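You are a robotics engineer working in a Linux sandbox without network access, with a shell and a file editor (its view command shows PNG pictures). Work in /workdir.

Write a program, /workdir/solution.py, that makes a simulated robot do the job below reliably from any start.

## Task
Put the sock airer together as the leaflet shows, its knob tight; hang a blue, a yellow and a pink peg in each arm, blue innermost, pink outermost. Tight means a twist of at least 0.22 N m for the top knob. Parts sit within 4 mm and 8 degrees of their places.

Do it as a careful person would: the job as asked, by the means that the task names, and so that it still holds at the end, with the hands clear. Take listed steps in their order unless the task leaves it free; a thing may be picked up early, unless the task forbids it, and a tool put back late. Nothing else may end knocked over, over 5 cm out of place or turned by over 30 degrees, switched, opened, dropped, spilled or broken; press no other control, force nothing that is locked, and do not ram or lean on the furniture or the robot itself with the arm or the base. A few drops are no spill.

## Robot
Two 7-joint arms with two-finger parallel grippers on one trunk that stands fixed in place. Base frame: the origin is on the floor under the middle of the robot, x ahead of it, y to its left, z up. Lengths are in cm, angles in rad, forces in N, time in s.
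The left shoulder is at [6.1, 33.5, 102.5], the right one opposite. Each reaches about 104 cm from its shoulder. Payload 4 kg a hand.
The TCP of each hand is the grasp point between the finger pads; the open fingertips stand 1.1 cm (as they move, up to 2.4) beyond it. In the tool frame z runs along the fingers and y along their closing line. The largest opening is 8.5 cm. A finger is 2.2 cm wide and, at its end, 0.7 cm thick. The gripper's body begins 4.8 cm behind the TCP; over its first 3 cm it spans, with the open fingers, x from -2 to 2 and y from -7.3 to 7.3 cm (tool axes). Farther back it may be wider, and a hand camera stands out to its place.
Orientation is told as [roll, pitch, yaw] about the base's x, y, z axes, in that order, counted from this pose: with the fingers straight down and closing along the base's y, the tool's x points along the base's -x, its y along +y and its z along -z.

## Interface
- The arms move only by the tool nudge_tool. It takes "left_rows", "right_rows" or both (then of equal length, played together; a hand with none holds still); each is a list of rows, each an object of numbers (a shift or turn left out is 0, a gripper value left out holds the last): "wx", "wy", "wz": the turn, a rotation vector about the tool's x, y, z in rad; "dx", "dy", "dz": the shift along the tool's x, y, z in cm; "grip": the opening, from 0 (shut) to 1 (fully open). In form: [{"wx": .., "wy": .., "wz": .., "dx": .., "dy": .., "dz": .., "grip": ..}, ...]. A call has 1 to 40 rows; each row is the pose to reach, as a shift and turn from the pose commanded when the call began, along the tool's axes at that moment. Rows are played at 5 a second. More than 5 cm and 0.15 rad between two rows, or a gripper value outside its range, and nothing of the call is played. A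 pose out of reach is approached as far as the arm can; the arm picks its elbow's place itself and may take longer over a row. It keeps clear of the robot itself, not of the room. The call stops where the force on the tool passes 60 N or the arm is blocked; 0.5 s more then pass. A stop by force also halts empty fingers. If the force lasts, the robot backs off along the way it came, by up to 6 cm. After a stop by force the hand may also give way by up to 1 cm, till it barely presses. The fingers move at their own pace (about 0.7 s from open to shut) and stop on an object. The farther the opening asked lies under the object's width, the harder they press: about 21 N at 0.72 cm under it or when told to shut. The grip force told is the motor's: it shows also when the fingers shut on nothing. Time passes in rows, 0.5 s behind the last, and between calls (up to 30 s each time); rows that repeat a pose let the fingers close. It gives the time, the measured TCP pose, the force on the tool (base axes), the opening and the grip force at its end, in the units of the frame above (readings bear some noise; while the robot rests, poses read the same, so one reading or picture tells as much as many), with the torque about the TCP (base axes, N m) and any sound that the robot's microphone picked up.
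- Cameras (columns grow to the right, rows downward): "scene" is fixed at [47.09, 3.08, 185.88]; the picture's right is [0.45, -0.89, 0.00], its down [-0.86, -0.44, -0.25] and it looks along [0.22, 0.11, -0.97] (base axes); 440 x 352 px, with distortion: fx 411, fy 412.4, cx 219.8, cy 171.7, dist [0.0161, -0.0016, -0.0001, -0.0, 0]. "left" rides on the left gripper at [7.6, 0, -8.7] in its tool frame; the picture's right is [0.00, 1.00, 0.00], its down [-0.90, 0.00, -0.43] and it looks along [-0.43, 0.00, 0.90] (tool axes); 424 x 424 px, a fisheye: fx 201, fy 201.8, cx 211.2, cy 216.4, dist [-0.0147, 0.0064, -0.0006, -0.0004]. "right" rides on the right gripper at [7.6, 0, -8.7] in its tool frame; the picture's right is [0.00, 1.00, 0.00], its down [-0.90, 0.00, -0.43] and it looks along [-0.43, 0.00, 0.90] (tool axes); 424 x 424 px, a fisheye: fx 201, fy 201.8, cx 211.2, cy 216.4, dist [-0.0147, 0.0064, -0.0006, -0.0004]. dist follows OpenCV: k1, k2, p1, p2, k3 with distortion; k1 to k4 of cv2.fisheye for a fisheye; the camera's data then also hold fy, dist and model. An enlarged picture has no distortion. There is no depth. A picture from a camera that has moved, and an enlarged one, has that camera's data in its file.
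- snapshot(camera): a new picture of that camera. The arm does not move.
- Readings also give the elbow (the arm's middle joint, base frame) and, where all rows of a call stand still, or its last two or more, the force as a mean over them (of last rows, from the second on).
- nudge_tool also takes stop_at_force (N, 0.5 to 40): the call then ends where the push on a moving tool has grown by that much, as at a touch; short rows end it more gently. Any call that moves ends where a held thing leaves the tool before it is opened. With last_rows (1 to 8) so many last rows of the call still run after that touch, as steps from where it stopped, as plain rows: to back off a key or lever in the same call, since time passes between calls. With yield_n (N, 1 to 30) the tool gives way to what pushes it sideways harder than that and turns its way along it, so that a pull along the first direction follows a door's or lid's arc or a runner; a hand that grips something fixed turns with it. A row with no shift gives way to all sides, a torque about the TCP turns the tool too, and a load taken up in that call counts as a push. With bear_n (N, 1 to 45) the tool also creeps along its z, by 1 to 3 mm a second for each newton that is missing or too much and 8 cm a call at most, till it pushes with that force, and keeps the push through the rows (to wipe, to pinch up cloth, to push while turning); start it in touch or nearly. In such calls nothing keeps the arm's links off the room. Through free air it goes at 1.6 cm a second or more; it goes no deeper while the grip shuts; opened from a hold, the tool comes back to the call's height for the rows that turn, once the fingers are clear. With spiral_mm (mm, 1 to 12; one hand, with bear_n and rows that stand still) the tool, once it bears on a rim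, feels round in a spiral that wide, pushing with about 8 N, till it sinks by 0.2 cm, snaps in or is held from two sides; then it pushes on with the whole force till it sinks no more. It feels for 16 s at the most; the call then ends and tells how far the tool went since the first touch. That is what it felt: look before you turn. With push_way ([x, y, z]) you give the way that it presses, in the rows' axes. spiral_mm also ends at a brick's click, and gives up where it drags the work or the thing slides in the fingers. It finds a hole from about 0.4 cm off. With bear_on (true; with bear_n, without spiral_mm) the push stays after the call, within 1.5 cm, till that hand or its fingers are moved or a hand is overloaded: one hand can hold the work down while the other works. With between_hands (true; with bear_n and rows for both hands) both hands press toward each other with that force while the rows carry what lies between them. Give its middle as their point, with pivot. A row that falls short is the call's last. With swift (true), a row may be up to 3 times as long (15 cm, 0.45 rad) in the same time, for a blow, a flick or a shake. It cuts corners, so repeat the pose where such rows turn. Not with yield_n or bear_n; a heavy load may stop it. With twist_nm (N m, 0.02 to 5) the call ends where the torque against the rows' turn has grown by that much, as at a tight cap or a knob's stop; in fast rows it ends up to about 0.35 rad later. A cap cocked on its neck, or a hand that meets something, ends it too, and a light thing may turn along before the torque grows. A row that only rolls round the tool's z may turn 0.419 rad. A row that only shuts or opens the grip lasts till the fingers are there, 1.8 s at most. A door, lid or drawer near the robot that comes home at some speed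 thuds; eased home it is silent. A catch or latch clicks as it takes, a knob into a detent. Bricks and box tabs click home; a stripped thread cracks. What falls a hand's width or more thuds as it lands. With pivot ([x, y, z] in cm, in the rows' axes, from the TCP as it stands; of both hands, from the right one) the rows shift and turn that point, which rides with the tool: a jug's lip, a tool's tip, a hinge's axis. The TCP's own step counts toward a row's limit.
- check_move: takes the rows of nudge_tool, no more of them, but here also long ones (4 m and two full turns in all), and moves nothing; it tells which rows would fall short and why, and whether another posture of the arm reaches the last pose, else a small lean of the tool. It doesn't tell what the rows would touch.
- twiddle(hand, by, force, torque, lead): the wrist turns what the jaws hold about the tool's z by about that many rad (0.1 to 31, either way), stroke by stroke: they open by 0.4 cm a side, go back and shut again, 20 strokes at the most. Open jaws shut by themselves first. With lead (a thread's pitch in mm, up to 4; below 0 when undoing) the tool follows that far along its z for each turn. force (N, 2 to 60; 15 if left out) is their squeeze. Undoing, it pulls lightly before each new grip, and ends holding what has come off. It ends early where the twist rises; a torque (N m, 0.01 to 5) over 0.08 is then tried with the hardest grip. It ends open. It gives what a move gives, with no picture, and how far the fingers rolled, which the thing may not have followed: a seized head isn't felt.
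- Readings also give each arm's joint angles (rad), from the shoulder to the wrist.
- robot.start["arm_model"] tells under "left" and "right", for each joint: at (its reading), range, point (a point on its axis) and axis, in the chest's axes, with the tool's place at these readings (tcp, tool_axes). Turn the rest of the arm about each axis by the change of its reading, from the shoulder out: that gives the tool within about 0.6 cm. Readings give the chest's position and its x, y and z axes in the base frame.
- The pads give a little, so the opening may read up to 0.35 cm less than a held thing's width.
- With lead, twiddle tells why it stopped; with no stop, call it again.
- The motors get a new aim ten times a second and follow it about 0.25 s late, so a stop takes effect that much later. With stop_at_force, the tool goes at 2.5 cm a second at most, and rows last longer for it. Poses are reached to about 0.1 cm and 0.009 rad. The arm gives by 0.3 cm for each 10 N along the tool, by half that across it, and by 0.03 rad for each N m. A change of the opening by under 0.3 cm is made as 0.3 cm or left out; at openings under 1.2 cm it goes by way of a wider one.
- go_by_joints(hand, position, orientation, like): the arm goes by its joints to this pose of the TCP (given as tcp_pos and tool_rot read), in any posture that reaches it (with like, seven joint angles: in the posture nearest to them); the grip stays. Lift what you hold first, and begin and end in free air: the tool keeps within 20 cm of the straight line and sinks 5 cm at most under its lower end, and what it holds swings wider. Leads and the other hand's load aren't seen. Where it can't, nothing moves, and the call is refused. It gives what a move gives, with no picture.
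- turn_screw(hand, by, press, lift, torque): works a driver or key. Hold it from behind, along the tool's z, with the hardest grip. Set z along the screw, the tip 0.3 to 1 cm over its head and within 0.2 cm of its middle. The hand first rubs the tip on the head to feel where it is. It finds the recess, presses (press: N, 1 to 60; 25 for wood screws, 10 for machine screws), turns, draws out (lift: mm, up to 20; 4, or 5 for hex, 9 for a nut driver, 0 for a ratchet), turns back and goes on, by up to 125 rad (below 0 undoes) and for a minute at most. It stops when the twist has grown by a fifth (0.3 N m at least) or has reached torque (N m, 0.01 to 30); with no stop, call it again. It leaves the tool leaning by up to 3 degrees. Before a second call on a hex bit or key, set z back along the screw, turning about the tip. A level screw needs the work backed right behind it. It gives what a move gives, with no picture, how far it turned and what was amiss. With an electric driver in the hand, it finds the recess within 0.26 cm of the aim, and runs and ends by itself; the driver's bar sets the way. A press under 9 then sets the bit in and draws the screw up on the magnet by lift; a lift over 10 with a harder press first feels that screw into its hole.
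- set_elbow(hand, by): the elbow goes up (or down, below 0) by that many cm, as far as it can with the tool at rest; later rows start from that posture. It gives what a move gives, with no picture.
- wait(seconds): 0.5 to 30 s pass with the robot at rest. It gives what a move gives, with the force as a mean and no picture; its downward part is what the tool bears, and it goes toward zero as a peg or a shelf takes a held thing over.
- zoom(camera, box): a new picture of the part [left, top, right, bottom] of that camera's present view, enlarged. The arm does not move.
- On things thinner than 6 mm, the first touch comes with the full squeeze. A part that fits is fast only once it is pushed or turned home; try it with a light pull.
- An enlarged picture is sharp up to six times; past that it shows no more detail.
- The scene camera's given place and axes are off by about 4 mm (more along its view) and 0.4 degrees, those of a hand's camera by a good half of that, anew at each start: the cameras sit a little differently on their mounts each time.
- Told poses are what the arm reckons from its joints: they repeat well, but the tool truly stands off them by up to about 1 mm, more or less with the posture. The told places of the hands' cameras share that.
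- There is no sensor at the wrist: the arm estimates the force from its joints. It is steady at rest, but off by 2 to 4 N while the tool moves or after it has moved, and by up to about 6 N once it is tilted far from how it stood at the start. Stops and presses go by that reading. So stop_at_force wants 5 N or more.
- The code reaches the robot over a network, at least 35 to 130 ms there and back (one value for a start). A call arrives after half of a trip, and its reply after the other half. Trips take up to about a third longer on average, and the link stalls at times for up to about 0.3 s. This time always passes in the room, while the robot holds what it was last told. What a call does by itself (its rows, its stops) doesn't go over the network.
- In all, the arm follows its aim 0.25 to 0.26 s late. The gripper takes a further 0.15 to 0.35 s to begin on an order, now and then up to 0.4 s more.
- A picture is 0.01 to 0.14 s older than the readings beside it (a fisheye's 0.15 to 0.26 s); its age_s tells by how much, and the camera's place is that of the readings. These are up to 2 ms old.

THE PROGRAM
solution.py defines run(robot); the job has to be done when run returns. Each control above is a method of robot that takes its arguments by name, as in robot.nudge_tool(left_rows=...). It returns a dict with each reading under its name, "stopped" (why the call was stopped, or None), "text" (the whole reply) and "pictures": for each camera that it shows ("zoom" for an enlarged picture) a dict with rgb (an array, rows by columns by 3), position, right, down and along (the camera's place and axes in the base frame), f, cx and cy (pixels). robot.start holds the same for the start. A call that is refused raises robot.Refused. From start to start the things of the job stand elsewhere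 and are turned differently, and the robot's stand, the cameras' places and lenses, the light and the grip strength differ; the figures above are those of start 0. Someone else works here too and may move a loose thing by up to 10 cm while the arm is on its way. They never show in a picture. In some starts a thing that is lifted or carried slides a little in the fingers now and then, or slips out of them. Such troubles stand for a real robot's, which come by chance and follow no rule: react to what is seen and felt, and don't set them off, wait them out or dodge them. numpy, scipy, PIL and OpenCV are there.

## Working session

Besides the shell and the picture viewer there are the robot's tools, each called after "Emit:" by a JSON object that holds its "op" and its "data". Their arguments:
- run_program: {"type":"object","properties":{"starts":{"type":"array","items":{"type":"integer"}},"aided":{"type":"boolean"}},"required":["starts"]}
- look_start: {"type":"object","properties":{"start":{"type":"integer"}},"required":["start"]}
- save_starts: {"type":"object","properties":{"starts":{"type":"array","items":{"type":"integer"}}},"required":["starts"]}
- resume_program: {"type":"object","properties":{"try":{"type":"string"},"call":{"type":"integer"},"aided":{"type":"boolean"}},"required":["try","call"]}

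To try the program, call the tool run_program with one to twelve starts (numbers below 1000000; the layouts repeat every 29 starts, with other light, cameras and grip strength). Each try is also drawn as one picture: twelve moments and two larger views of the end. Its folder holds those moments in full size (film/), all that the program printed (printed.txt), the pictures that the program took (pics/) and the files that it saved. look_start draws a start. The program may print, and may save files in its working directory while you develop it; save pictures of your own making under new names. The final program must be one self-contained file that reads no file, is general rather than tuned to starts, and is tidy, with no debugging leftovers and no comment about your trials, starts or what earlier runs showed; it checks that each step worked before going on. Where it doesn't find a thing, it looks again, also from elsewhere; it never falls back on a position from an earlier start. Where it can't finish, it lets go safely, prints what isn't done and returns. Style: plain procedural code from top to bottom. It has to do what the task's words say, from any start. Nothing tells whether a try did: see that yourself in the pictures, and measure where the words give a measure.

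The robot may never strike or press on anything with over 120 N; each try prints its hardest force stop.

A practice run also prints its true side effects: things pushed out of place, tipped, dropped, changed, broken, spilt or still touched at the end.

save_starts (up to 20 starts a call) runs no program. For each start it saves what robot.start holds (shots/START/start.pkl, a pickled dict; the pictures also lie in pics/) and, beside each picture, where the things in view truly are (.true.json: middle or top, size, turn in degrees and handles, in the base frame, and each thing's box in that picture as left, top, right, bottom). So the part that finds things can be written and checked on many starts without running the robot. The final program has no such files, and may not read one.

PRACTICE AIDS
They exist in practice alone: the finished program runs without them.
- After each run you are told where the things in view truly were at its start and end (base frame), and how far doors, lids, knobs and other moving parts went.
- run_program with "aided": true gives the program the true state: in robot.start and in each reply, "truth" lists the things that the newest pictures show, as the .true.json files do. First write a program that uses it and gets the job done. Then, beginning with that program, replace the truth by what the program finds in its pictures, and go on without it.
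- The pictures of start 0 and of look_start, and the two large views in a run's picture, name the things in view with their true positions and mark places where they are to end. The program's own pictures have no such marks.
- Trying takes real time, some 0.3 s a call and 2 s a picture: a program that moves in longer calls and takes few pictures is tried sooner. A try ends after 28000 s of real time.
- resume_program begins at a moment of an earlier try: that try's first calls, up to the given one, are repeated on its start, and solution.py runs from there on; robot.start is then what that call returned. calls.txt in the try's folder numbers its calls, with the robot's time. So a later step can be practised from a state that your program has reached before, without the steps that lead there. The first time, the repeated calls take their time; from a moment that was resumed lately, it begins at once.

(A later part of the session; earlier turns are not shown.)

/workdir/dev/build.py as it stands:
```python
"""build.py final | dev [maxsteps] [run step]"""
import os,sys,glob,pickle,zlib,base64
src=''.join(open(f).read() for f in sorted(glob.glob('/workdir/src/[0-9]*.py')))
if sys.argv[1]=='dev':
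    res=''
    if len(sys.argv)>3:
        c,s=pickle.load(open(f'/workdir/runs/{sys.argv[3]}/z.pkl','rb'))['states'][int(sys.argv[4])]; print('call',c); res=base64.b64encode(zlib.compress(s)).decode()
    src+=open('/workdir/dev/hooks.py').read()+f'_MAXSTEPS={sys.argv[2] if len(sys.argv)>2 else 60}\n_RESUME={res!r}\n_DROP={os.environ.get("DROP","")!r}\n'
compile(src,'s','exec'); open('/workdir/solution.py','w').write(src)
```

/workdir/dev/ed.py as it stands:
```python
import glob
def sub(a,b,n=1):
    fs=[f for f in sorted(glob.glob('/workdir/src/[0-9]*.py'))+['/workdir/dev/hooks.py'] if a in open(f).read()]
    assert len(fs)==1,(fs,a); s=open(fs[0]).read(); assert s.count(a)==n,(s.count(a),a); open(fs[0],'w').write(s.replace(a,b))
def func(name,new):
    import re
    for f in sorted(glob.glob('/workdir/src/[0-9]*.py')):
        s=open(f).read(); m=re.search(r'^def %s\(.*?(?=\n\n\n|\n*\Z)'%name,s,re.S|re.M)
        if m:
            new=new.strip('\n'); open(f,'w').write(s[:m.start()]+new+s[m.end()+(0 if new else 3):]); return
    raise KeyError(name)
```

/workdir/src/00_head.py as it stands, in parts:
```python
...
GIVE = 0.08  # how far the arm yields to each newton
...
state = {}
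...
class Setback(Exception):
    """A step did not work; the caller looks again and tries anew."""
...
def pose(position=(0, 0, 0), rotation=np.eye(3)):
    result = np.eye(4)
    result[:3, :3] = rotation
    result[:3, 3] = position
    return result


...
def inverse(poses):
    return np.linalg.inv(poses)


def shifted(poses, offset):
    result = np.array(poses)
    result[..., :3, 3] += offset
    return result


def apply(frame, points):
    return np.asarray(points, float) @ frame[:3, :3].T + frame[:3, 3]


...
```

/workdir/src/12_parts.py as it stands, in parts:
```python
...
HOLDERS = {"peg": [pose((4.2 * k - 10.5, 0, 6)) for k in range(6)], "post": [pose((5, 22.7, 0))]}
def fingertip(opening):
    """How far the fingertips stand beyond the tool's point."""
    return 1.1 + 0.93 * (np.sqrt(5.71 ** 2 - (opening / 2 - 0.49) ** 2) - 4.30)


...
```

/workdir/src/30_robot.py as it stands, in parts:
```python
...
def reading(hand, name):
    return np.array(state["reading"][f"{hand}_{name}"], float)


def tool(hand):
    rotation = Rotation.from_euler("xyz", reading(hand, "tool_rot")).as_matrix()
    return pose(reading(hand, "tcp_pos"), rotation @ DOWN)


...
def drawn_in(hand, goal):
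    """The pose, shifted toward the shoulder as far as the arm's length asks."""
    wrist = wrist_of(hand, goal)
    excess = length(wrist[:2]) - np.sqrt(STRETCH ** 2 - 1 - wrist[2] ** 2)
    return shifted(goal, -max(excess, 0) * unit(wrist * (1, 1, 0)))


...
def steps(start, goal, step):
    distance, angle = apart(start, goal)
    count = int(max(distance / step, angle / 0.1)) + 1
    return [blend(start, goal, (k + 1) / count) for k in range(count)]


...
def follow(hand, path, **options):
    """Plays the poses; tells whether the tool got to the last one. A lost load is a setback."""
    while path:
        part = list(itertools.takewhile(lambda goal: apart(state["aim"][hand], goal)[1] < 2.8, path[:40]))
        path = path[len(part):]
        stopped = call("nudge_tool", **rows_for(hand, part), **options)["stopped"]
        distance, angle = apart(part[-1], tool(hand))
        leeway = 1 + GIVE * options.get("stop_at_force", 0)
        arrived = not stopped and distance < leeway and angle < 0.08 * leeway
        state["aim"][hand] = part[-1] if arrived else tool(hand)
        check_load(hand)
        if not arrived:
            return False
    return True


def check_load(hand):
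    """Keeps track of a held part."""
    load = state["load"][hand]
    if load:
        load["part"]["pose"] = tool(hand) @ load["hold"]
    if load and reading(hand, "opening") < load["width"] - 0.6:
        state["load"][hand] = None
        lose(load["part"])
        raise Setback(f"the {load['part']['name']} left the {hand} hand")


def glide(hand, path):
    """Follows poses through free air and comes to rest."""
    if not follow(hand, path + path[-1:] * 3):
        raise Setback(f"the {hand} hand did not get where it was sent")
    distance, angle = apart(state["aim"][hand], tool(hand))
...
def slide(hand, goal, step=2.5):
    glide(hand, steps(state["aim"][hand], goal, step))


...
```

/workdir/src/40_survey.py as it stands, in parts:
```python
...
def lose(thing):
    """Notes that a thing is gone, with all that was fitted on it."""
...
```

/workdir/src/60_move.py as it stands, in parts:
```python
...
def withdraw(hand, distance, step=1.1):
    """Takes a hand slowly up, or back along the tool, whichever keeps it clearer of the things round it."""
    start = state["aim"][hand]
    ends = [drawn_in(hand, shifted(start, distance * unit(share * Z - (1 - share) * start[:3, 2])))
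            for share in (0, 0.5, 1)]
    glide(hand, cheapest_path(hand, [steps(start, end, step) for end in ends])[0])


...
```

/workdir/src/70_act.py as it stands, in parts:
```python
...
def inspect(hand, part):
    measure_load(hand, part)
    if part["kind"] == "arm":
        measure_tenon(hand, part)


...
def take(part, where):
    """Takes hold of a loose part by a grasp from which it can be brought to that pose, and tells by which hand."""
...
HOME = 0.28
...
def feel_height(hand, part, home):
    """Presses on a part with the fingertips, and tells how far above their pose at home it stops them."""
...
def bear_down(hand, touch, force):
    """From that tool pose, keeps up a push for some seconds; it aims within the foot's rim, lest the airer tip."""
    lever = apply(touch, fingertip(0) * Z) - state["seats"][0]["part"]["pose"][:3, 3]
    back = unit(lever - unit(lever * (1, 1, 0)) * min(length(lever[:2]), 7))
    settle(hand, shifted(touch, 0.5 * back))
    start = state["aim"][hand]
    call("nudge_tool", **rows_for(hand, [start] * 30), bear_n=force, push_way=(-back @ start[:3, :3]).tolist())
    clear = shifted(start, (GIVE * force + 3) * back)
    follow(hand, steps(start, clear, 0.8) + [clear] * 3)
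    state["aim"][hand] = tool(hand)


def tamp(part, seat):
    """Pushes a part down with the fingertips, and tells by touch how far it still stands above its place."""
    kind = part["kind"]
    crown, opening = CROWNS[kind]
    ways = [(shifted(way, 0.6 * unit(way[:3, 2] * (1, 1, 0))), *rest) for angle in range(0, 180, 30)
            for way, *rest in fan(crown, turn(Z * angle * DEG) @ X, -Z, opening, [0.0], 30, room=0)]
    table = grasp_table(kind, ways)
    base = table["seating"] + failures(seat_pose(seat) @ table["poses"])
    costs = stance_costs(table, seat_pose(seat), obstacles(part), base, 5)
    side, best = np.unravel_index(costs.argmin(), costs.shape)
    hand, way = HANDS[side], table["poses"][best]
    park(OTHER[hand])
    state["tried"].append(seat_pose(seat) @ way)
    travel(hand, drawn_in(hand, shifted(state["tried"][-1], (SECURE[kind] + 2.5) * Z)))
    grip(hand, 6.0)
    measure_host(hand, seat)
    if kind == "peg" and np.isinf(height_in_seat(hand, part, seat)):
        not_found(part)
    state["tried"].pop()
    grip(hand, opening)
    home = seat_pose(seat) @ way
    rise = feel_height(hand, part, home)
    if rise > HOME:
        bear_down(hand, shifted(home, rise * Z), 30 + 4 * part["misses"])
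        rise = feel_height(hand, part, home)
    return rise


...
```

```bash
cd /workdir; cut -c1-200 runs/046_start140/log.txt; sed -n 10,57p runs/037_start133/log.txt | cut -c1-200
```

```text
   4   1628 STEP 0 pink peg 1 real 6 cpu 1
   8   1637   v1 host left q0.73 e17.9 arm#18 [69.69 13.76 89.3 ] y-3.6 t0.1 ERR [-0.11  0.26  0.  ] y-1 t0
   9   1637   v2 host left q0.73 e18.4 arm#18 [69.45 13.78 89.3 ] y-3.5 t0.0 ERR [-0.35  0.28  0.  ] y-1 t0
  10   1637   v3 seated left q0.41 e0.8 pink peg#16 [74.86 13.38 89.66] y-3.3 t8.1 ERR [-0.14  0.28  0.06] y-0 t1
  10   1637   rise 0.52
  14   1648   ! nudge_tool left stopped in row 25 (left hand): the force on the tool changed by as much as was asked; the commanded pose now lies on the row's line, as far along as the tool got None  
  14   1648   press None left [ 0.2  -0.03  1.68] F [-4.5  0.3  3.4] 
  20   1663   SHORT left [ 76.35  13.62 101.04] [74.96 13.75 96.46] angle 0.00 [ 0.1   0.85  0.03  0.93 -0.52  1.13 -1.93] [65.78  1.11  0.79 -2.04] clock: 1663.4 left_tcp_pos: [74.96, 13.75, 96.46] l
  24   1673   ! nudge_tool left stopped in row 25 (left hand): the force on the tool changed by as much as was asked; the commanded pose now lies on the row's line, as far along as the tool got None  
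  24   1673   press None left [0.15 0.02 1.51] F [-4.5  0.4  3.1] 
  25   1675   TAMP 0.33
  25   1675 PRINT Trying again: the pink peg is not in its place.
  53   1683 survey s4 scene cpu 11 missing []
  53   1683 STEP 1 pink peg 1 real 138 cpu 15
  57   1705   v5 host left q0.73 e16.9 arm#18 [69.87 13.75 89.31] y-3.4 t0.0 ERR [0.07 0.25 0.01] y-0 t0
  58   1705   v6 host left q0.72 e18.5 arm#18 [69.54 13.77 89.3 ] y-3.5 t0.1 ERR [-0.26  0.27  0.  ] y-0 t0
  59   1705   v7 seated left q0.46 e1.4 pink peg#16 [74.94 13.37 89.52] y-3.1 t8.1 ERR [-0.06  0.27  0.12] y-0 t1
  59   1705   rise 0.39
  64   1718   ! nudge_tool left stopped in row 25 (left hand): the force on the tool changed by as much as was asked; the commanded pose now lies on the row's line, as far along as the tool got None  
  64   1718   press None left [ 0.25 -0.02  1.54] F [-3.6  0.3  2.9] 
  69   1732   ! nudge_tool left stopped in row 30 (left hand): the arm was blocked; the commanded pose is now the measured one None  [74.35, 13.75, 94.45] F [-2.4, 0.8, 2.9] M [-0.13, 0.04, 0.06]
  70   1734   SHORT left [ 76.57  13.59 101.07] [ 75.94  13.66 100.  ] angle 0.07 [ 0.11  0.81  0.06  0.94 -0.55  1.11 -1.93] [65.76  1.09  0.78 -2.05] clock: 1734.5 left_tcp_pos: [75.94, 13.66, 100.0
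  74   1744   press None left [ 0.15 -0.1   1.3 ] F [-2.9  0.   2.8] 
  75   1746   TAMP 0.12
  77   1753 PRINT The sock airer is complete.
  77   1753 END real 257 cpu 17
  54     81 STEP 1 post 1 real 546 cpu 95
  54     81 way post left cost 1.6  g94 at [ 0.   -0.69 13.19] z [ 0.    0.5  -0.87] y [1. 0. 0.] hold 0.1
  60    108   v4 loose left q0.71 e6.8 post#3 [84.96 46.3  81.86] y-80.4 t0.3 ERR [-0.04  0.2   0.06] y1 t0
  64    115   press None left [-0.05  0.01 -0.04] F [0.5 1.2 0.6] 
  65    115   v5 loose left q0.69 e7.6 post#3 [84.94 46.27 81.86] y-80.4 t0.4 ERR [-0.06  0.17  0.06] y1 t0
  69    119   v6 load left q0.45 e1.8 post#3 [84.75 46.15 85.02] y-80.3 t5.7
  69    119      moved in hand [ 0. -0.  0.] [0. 0. 0.] op 1.0
  69    119 way post left cost 1.4  g0 at [-0.   -0.71 13.14] z [ 0.    0.5  -0.87] y [1. 0. 0.] hold 0.1
  72    126   v7 host left q0.80 e19.3 foot#2 [65.13 19.18 74.5 ] y40.4 t0.2 ERR [ 0.03  0.18 -0.1 ] y-1 t0
  74    126   v8 load left q0.40 e1.9 post#3 [64.24 22.12 87.37] y-137.4 t9.1
  74    126      moved in hand [ 0. -0.  0.] [0. 0. 0.] op 1.04
  78    133   ! nudge_tool left stopped in row 5 (left hand): the force on the tool changed by as much as was asked; the commanded pose now lies on the row's line, as far along as the tool got None  [
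  78    133   press None left [0.54 0.2  4.54] F [ 6.   5.4 -0.1] off seat [0.98 0.68 3.44]
  80    133   v9 load left q0.40 e2.4 post#3 [64.5 21.  86.7] y-139.1 t20.7
  80    133      moved in hand [ 0. -0.  0.] [0. 0. 0.] op 1.12
  81    135 way post left cost 1.4  g0 at [-0.   -0.71 13.14] z [ 0.    0.5  -0.87] y [1. 0. 0.] hold 0.1
  82    138   SHORT left [63.4  21.84 91.54] [63.27 20.97 93.29] angle 0.05 [-0.53  0.72 -0.84  1.62  0.18  0.61  0.67] [50.52  0.72  0.5   1.21] clock: 137.9 left_tcp_pos: [63.27, 20.97, 93.29] left_
  82    138   route left n [21, 3, 23] room 1.5 (2.5 1.5) strain [0.1, 0.0, 0.1] cpu 0.1
  83    140   SHORT left [ 63.27  20.97 112.  ] [ 63.4   20.95 110.08] angle 0.03 [-0.5   0.56 -0.89  1.25  0.09  1.1   0.62] [59.29  1.16  0.82  0.91] clock: 139.7 left_tcp_pos: [63.4, 20.95, 110.08]
  84    142   ! go_by_joints left None None  [63.4, 21.82, 112.01] F [-0.7, 0.9, -2.2] M [-0.32, -0.14, 0.1]
  88    147   v10 host left q0.86 e20.8 foot#2 [64.46 18.82 74.5 ] y42.7 t0.4 ERR [ 0.06  0.22 -0.1 ] y-1 t0
  90    147   v11 load left q0.48 e2.4 post#3 [63.02 22.16 87.48] y-139.7 t12.0
  90    147      moved in hand [-0.    0.02 -0.03] [ 0.09 -0.59  0.05] op 1.0
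  94    154   ! nudge_tool left stopped in row 6 (left hand): the force on the tool changed by as much as was asked; the commanded pose now lies on the row's line, as far along as the tool got None  [
  94    154   press None left [ 0.01 -0.05  3.79] F [0.3 2.1 0.5] off seat [ 0.02 -0.07  2.94]
  96    154   v12 load left q0.43 e3.5 post#3 [63.17 20.12 86.43] y-137.5 t22.2
  96    154      moved in hand [-0.18  0.01 -0.14] [ 0.04 -1.63  0.02] op 1.0
  97    157 way post left cost 1.6  g0 at [-0.03 -0.51 13.06] z [ 0.    0.53 -0.85] y [ 1. -0.  0.] hold 0.1
 100    163   v13 host left q0.80 e18.2 foot#2 [64.42 18.77 74.54] y42.0 t0.1 ERR [ 0.02  0.17 -0.06] y-2 t0
 102    163   v14 load left q0.43 e3.5 post#3 [61.93 15.35 87.42] y-47.4 t22.1
 102    163      moved in hand [-0.  0. -0.] [0. 0. 0.] op 1.0
 106    171   ! nudge_tool left stopped in row 6 (left hand): the force on the tool changed by as much as was asked; the commanded pose now lies on the row's line, as far along as the tool got None  [
 106    171   press None left [0.03 0.05 3.82] F [-0.9 -1.6  0.1] off seat [0.17 0.09 2.9 ]
 108    171   v15 load left q0.49 e3.7 post#3 [63.58 17.96 86.19] y-47.9 t15.0
 108    171      moved in hand [ 0.01 -0.   -0.02] [ 0.01 -0.62  0.  ] op 1.0
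 109    174 way post left cost 1.6  g0 at [-0.03 -0.52 13.04] z [ 0.    0.54 -0.84] y [ 1. -0.  0.] hold 0.1
 112    178   v16 host left q0.82 e20.9 foot#2 [64.42 18.76 74.57] y43.3 t0.3 ERR [ 0.02  0.16 -0.03] y-1 t0
 114    178   v17 load left q0.46 e3.2 post#3 [67.59 11.8  87.48] y-48.0 t11.5
 114    178      moved in hand [-0.18  0.   -0.11] [  0.   -11.73  -0.01] op 1.0
 118    183   v18 load left q0.47 e4.0 post#3 [62.97 17.14 88.59] y-46.6 t9.7
 118    183      moved in hand [-0.19  0.01 -0.19] [ 0.03 -3.04  0.02] op 1.0
 119    185   SHORT left [64.26 18.62 90.53] [64.2  18.09 92.05] angle 0.01 [ 1.18  0.92  0.97  1.6   0.14  0.64 -1.41] [52.65  1.    0.41 -1.9 ] clock: 185.3 left_tcp_pos: [64.2, 18.09, 92.05] left_t
 119    185 PRINT Trying again: the left hand did not get where it was sent.
 120    189   SHORT left [67.46 45.5  98.  ] [67.42 46.16 95.48] angle 0.02 [-0.17  0.53  0.09  1.56 -0.11  0.58  0.11] [52.74  0.58  0.54  0.02] clock: 189.0 left_tcp_pos: [67.42, 46.16, 95.48] left_
 120    189   route left n [19, 3, 17] room 2.5 (2.5 2.5) strain [0.0, 0.0, 0.0] cpu 0.0
 122    192   ! go_by_joints left None None  [67.51, 45.5, 111.96] F [-0.3, 1.8, -1.4] M [-0.34, -0.04, 0.09]
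 151    196 survey s19 scene cpu 34 missing ['yellow peg', 'pink peg']
 151    196 STEP 2 post 1 real 853 cpu 145
```

```bash
cd /workdir; rm -rf runs/04[56]*; python - <<'E'
import sys; sys.path.insert(0,'dev')
from ed import *
sub('''    clear = shifted(start, (GIVE * force + 3) * back)
    follow(hand, steps(start, clear, 0.8) + [clear] * 3)
    state["aim"][hand] = tool(hand)
''','''    for _ in range(4):
        if (tool(hand) - start)[:3, 3] @ back < 1:
            follow(hand, [shifted(state["aim"][hand], min(0.8 * k, 2.4) * back) for k in range(1, 7)])
    state["aim"][hand] = tool(hand)
''')
sub('''    if rise > HOME:
        bear_down(hand, shifted(home, rise * Z), 30 + 4 * part["misses"])
        rise = feel_height(hand, part, home)
''','''    for force in (30, 34):
        if rise > HOME:
            bear_down(hand, shifted(home, rise * Z), force)
            rise = feel_height(hand, part, home)
''')
func('check_load','''
def check_load(hand):
    """Keeps track of a held part; a post that slides through the fingers may be caught by its spigot."""
    load, opening = state["load"][hand], reading(hand, "opening")
    if not load:
        return
    if load["part"]["kind"] == "post" and 0.5 < opening < 1.25 < load["width"]:
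        tips = apply(inverse(load["hold"]), fingertip(1.0) * Z)
        load.update(width=1.0, hold=load["hold"] @ pose((tips[2] - 14) * Z))
    load["part"]["pose"] = tool(hand) @ load["hold"]
    if opening < load["width"] - 0.6:
        state["load"][hand] = None
        lose(load["part"])
        raise Setback(f"the {load['part']['name']} left the {hand} hand")
''')
E
grep -h "moved in hand" -B1 runs/03[27]*/log.txt | grep -A1 "post#" | grep -o "op [0-9.]*" | sort | uniq -c | tr '\n' ' '
python dev/build.py dev 2 037_start133 1
```

```text
      7 op 1.0       1 op 1.04       1 op 1.12     103 op 1.6       6 op 1.61 call 54
```

Emit:
{"op": "resume_program", "data": {"try": "037_start133", "call": 54, "aided": true}}

```text
start 133: the program ran to its end; ended at 225 s after 100 calls; force stops 0; side effects: none; picture: runs/047_start133/film.png
truly, at the start (base frame, cm): airer foot middle [65.1, 19.0, 74.6], turned -49.0 degrees; square post middle [85.0, 46.1, 81.8], turned -81.0 degrees; square hub middle [80.6, -8.0, 74.0], turned -81.0 degrees; slotted arm middle [68.7, 51.3, 74.7], turned -81.0 degrees; slotted arm middle [74.2, 52.2, 74.7], turned -81.0 degrees; slotted arm middle [65.4, -11.1, 74.7], turned -91.0 degrees; slotted arm middle [71.1, -24.9, 73.3], turned -40.0 degrees; pink airer peg middle [60.1, 57.7, 75.9], turned -81.0 degrees; blue airer peg middle [60.8, 53.5, 75.9], turned -81.0 degrees; yellow airer peg middle [61.5, 49.4, 75.9], turned -81.0 degrees; yellow airer peg middle [62.1, 45.2, 75.9], turned -81.0 degrees; pink airer peg middle [62.8, 41.1, 75.9], turned -81.0 degrees; blue airer peg middle [63.5, 37.0, 75.9], turned -81.0 degrees; yellow airer peg middle [58.0, -3.3, 75.9], turned -91.0 degrees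; pink airer peg middle [58.0, -7.5, 75.9], turned -91.0 degrees; blue airer peg middle [57.9, -11.7, 75.9], turned -91.0 degrees
truly, at the end (base frame, cm): airer foot middle [65.1, 19.0, 74.6], turned -49.0 degrees; square post middle [65.1, 19.0, 83.1], turned -139.0 degrees; square hub middle [65.1, 19.0, 88.8], turned -49.0 degrees; slotted arm middle [68.7, 51.3, 74.7], turned -81.0 degrees; slotted arm middle [74.2, 52.2, 74.7], turned -81.0 degrees; slotted arm middle [65.4, -11.1, 74.7], turned -91.0 degrees; slotted arm middle [71.1, -24.9, 73.3], turned -40.0 degrees; pink airer peg middle [60.1, 57.7, 75.9], turned -81.0 degrees; blue airer peg middle [60.8, 53.5, 75.9], turned -81.0 degrees; yellow airer peg middle [61.4, 49.4, 75.9], turned -81.0 degrees; yellow airer peg middle [62.1, 45.2, 75.9], turned -81.0 degrees; pink airer peg middle [62.8, 41.1, 75.9], turned -81.0 degrees; blue airer peg middle [63.5, 37.0, 75.9], turned -81.0 degrees; yellow airer peg middle [58.0, -3.3, 75.9], turned -91.0 degrees; pink airer peg middle [58.0, -7.5, 75.9], turned -91.0 degrees; blue airer peg middle [57.9, -11.7, 75.9], turned -91.0 degrees
cut short
```

```bash
cd /workdir; dev/lg 047_start133 0 200 170 | head -50
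```

```text
 4 84 STEP 0 post 1 real 70 cpu 2
 4 84 way post left cost 1.6 g94 at [0. -0.69 13.19] z [0. 0.5 -0.87] y [1. 0. 0.] hold 0.1
 10 99 v1 loose left q0.72 e7.1 post#3 [84.95 46.29 81.86] y-80.4 t0.2 ERR [-0.05 0.19 0.06] y1 t0
 14 106 press None left [0.05 0.03 0.01] F [-0.9 -0.8 0.6] 
 15 106 v2 loose left q0.72 e7.8 post#3 [85.01 46.28 81.86] y-80.6 t0.3 ERR [0.01 0.18 0.06] y0 t0
 19 109 v3 load left q0.48 e3.2 post#3 [84.81 46.32 81.93] y-80.6 t1.4 ERR [-0.19 0.22 0.03] y0 t1
 19 109 way post left cost 1.3 g0 at [-0. -0.74 16.06] z [0. 0.5 -0.87] y [1. -0. 0.] hold 0.2
 19 109 route left n [9, 32, 8] room -1.5 (-1.5 1.5) strain [0.0, 0.0, 0.0] cpu 0.5
 22 116 v4 host left q0.81 e21.0 foot#2 [65.13 19.18 74.51] y42.3 t0.3 ERR [0.03 0.18 -0.09] y1 t0
 23 116 v5 load left q0.57 e5.0 post#3 [64.15 21.33 87.5] y-137.8 t2.9 ERR [0.05 0.13 0.3] y0 t-0
 23 116 moved in hand [-0.01 0.01 0.01] [0.01 2.56 0.] op 1.0
 27 125 press None left [0.09 0.01 1.29] F [-0.2 0.4 1.8] off seat [-0.06 0.04 0.37]
 28 125 v6 load left q0.58 e5.0 post#3 [65.1 19.18 83.44] y-138.0 t0.4 ERR [0. 0.18 0.24] y0 t0
 29 127 press None left [0.05 -0.02 1.79] F [1.7 -0.1 1.] off seat [0.06 -0.02 0.37]
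 30 127 v7 load left q0.56 e4.9 post#3 [65.16 19.18 83.44] y-138.1 t0.7 ERR [0.06 0.18 0.24] y-0 t1
 32 130 press None left [-0.23 -0.18 1.78] F [-2.9 -2.6 1.6] off seat [-0.28 -0.03 0.36]
 33 130 v8 load left q0.56 e4.6 post#3 [65.1 19.19 83.42] y-138.5 t1.6 ERR [-0.1 0.09 0.22] y1 t1
 36 134 press None left [0.07 0.29 1.88] F [-3.4 2.6 -0.3] off seat [-0.23 0.35 0.36]
 37 134 v9 load left q0.59 e5.8 post#3 [65.23 19.09 83.37] y-138.1 t1.7 ERR [0.03 0.19 0.17] y1 t1
 40 138 press None left [0.2 -0.32 2.05] F [1.5 -1.7 -0.7] off seat [0.47 -0.43 0.36]
 41 138 v10 load left q0.56 e4.5 post#3 [65.04 19.25 83.41] y-138.3 t0.6 ERR [0.04 0.25 0.21] y1 t-0
 41 138 moved in hand [0.02 -0.01 -0.] [-0.04 -2.73 -0.02] op 1.0
 44 143 press None left [-0.01 0.39 2.08] F [1.4 1.7 0.7] off seat [-0.08 0.51 0.35]
 46 143 v11 load left q0.48 e3.8 post#3 [63.63 20.71 84.18] y-137.8 t24.1 ERR [-1.37 1.81 0.98] y1 t23
 49 148 press None left [-0.43 -0.55 2.38] F [-2.6 -0.6 1.8] off seat [-0.43 -0.28 0.38]
 51 148 v12 load left q0.46 e3.4 post#3 [63.68 20.91 84.22] y-138.5 t25.7 ERR [-1.52 1.81 1.02] y1 t25
 54 153 press None left [0.01 0.42 2.51] F [-3.6 5.3 2.1] off seat [-0.64 0.54 0.45]
 55 153 v13 load left q0.59 e5.5 post#3 [65.19 18.8 83.42] y-138.5 t2.7 ERR [-0.01 0.1 0.22] y0 t1
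 55 153 moved in hand [-0.04 0.05 0.01] [0.1 3. 0.04] op 1.0
 58 158 press None left [0.61 -0.68 2.45] F [-0.5 2.1 0.2] off seat [1.06 -1.13 0.36]
 59 158 v14 load left q0.56 e4.6 post#3 [64.99 19.16 83.33] y-138.5 t1.2 ERR [0.09 0.16 0.13] y1 t0
 59 158 moved in hand [0.04 -0.01 0.03] [-0.04 -6.13 -0.02] op 1.0
 62 161 v15 host left q0.81 e16.3 foot#2 [65.12 19.2 74.48] y41.9 t0.5 ERR [0.02 0.2 -0.12] y1 t0
 63 161 v16 seated left q0.82 e8.4 post#3 [65.09 19.17 83.49] y41.4 t0.2 ERR [-0.01 0.17 0.39] y0 t0
 63 161 rise 0.46
 67 168 v17 host left q0.83 e20.4 foot#2 [65.02 19.12 74.51] y41.4 t0.4 ERR [-0.08 0.12 -0.09] y0 t0
 70 175 press None left [0.08 -0.02 1.43] F [-1.3 0.6 1.] 
 71 177 TAMP 0.01
 71 177 STEP 1 hub 1 real 213 cpu 10
 71 177 way hub right cost 1.7 g384 at [0.75 0. 1.88] z [-0.5 0. -0.87] y [0. 1. 0.] hold 0.2
 77 192 v18 loose right q0.85 e23.5 hub#4 [80.59 -8.08 74.01] y-170.6 t0.4 ERR [-0.01 -0.08 0.01] y0 t0
 79 197 press None left [0.07 -0.01 0.02] F [1.3 1.4 0.] 
 80 197 v19 loose right q0.65 e16.5 hub#4 [80.63 -8.07 74.01] y-170.6 t0.4 ERR [0.03 -0.07 0.01] y0 t0
 83 201 v20 load right q0.81 e23.0 hub#4 [80.56 -8.06 76.23] y-170.6 t0.3 ERR [-0.04 -0.06 0.03] y0 t0
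 83 201 way hub right cost 1.3 g0 at [0.73 -0.01 1.87] z [-0.5 0. -0.87] y [0. 1. 0.] hold 0.2
 86 206 v21 host right q0.87 e10.4 foot#2 [64.93 18.83 74.59] y41.1 t0.3 ERR [-0.17 -0.17 -0.01] y0 t0
 87 206 v22 host right q0.75 e10.2 post#3 [65.01 18.87 83.16] y41.2 t0.3 ERR [-0.09 -0.13 0.06] y0 t0
 88 206 v23 load right q0.70 e18.8 hub#4 [68.71 12.52 94.15] y-138.6 t0.9 ERR [0.01 -0.08 0.05] y0 t-0
 88 206 moved in hand [-0.11 -0. 0.2] [-0. 0.7 -0.] op 5.6
 91 210 v24 load right q0.64 e16.3 hub#4 [65.03 18.85 94.53] y-138.5 t0.6 ERR [0.03 -0.05 0.13] y-0 t1
```

```bash
cd /workdir; rm -rf runs/047*; python - <<'E'
import sys; sys.path.insert(0,'dev')
from ed import *
func('pick_up','''
def pick_up(part, where):
    hand = take(part, where)
    stood = part["pose"][2, 3]
    if part["kind"] in HOLDERS and part["pose"][2, 2] > 0.9:
        while part["pose"][2, 3] < stood + 1.5:
            slide(hand, drawn_in(hand, shifted(state["aim"][hand], 2.8 * Z)), 0.4)
    else:
        withdraw(hand, 2.2, 0.4)
    inspect(hand, part)
''')
E
grep -n "def bear_down" -A16 src/70_act.py; grep -n "def check_load" -A16 src/30_robot.py; python dev/build.py dev; df -h /workdir | tail -1
```

```text
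299:def bear_down(hand, touch, force):
300-    """From that tool pose, keeps up a push for some seconds; it aims within the foot's rim, lest the airer tip."""
301-    lever = apply(touch, fingertip(0) * Z) - state["seats"][0]["part"]["pose"][:3, 3]
302-    back = unit(lever - unit(lever * (1, 1, 0)) * min(length(lever[:2]), 7))
303-    settle(hand, shifted(touch, 0.5 * back))
304-    start = state["aim"][hand]
305-    call("nudge_tool", **rows_for(hand, [start] * 30), bear_n=force, push_way=(-back @ start[:3, :3]).tolist())
306-    for _ in range(4):
307-        if (tool(hand) - start)[:3, 3] @ back < 1:
308-            follow(hand, [shifted(state["aim"][hand], min(0.8 * k, 2.4) * back) for k in range(1, 7)])
309-    state["aim"][hand] = tool(hand)
310-
311-
312-def tamp(part, seat):
313-    """Pushes a part down with the fingertips, and tells by touch how far it still stands above its place."""
314-    kind = part["kind"]
315-    crown, opening = CROWNS[kind]
115:def check_load(hand):
116-    """Keeps track of a held part; a post that slides through the fingers may be caught by its spigot."""
117-    load, opening = state["load"][hand], reading(hand, "opening")
118-    if not load:
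119-        return
120-    if load["part"]["kind"] == "post" and 0.5 < opening < 1.25 < load["width"]:
121-        tips = apply(inverse(load["hold"]), fingertip(1.0) * Z)
122-        load.update(width=1.0, hold=load["hold"] @ pose((tips[2] - 14) * Z))
123-    load["part"]["pose"] = tool(hand) @ load["hold"]
124-    if opening < load["width"] - 0.6:
125-        state["load"][hand] = None
126-        lose(load["part"])
127-        raise Setback(f"the {load['part']['name']} left the {hand} hand")
128-
129-
130-def glide(hand, path):
131-    """Follows poses through free air and comes to rest."""
/dev/vda        252G  3.5G   78G   5% /
```

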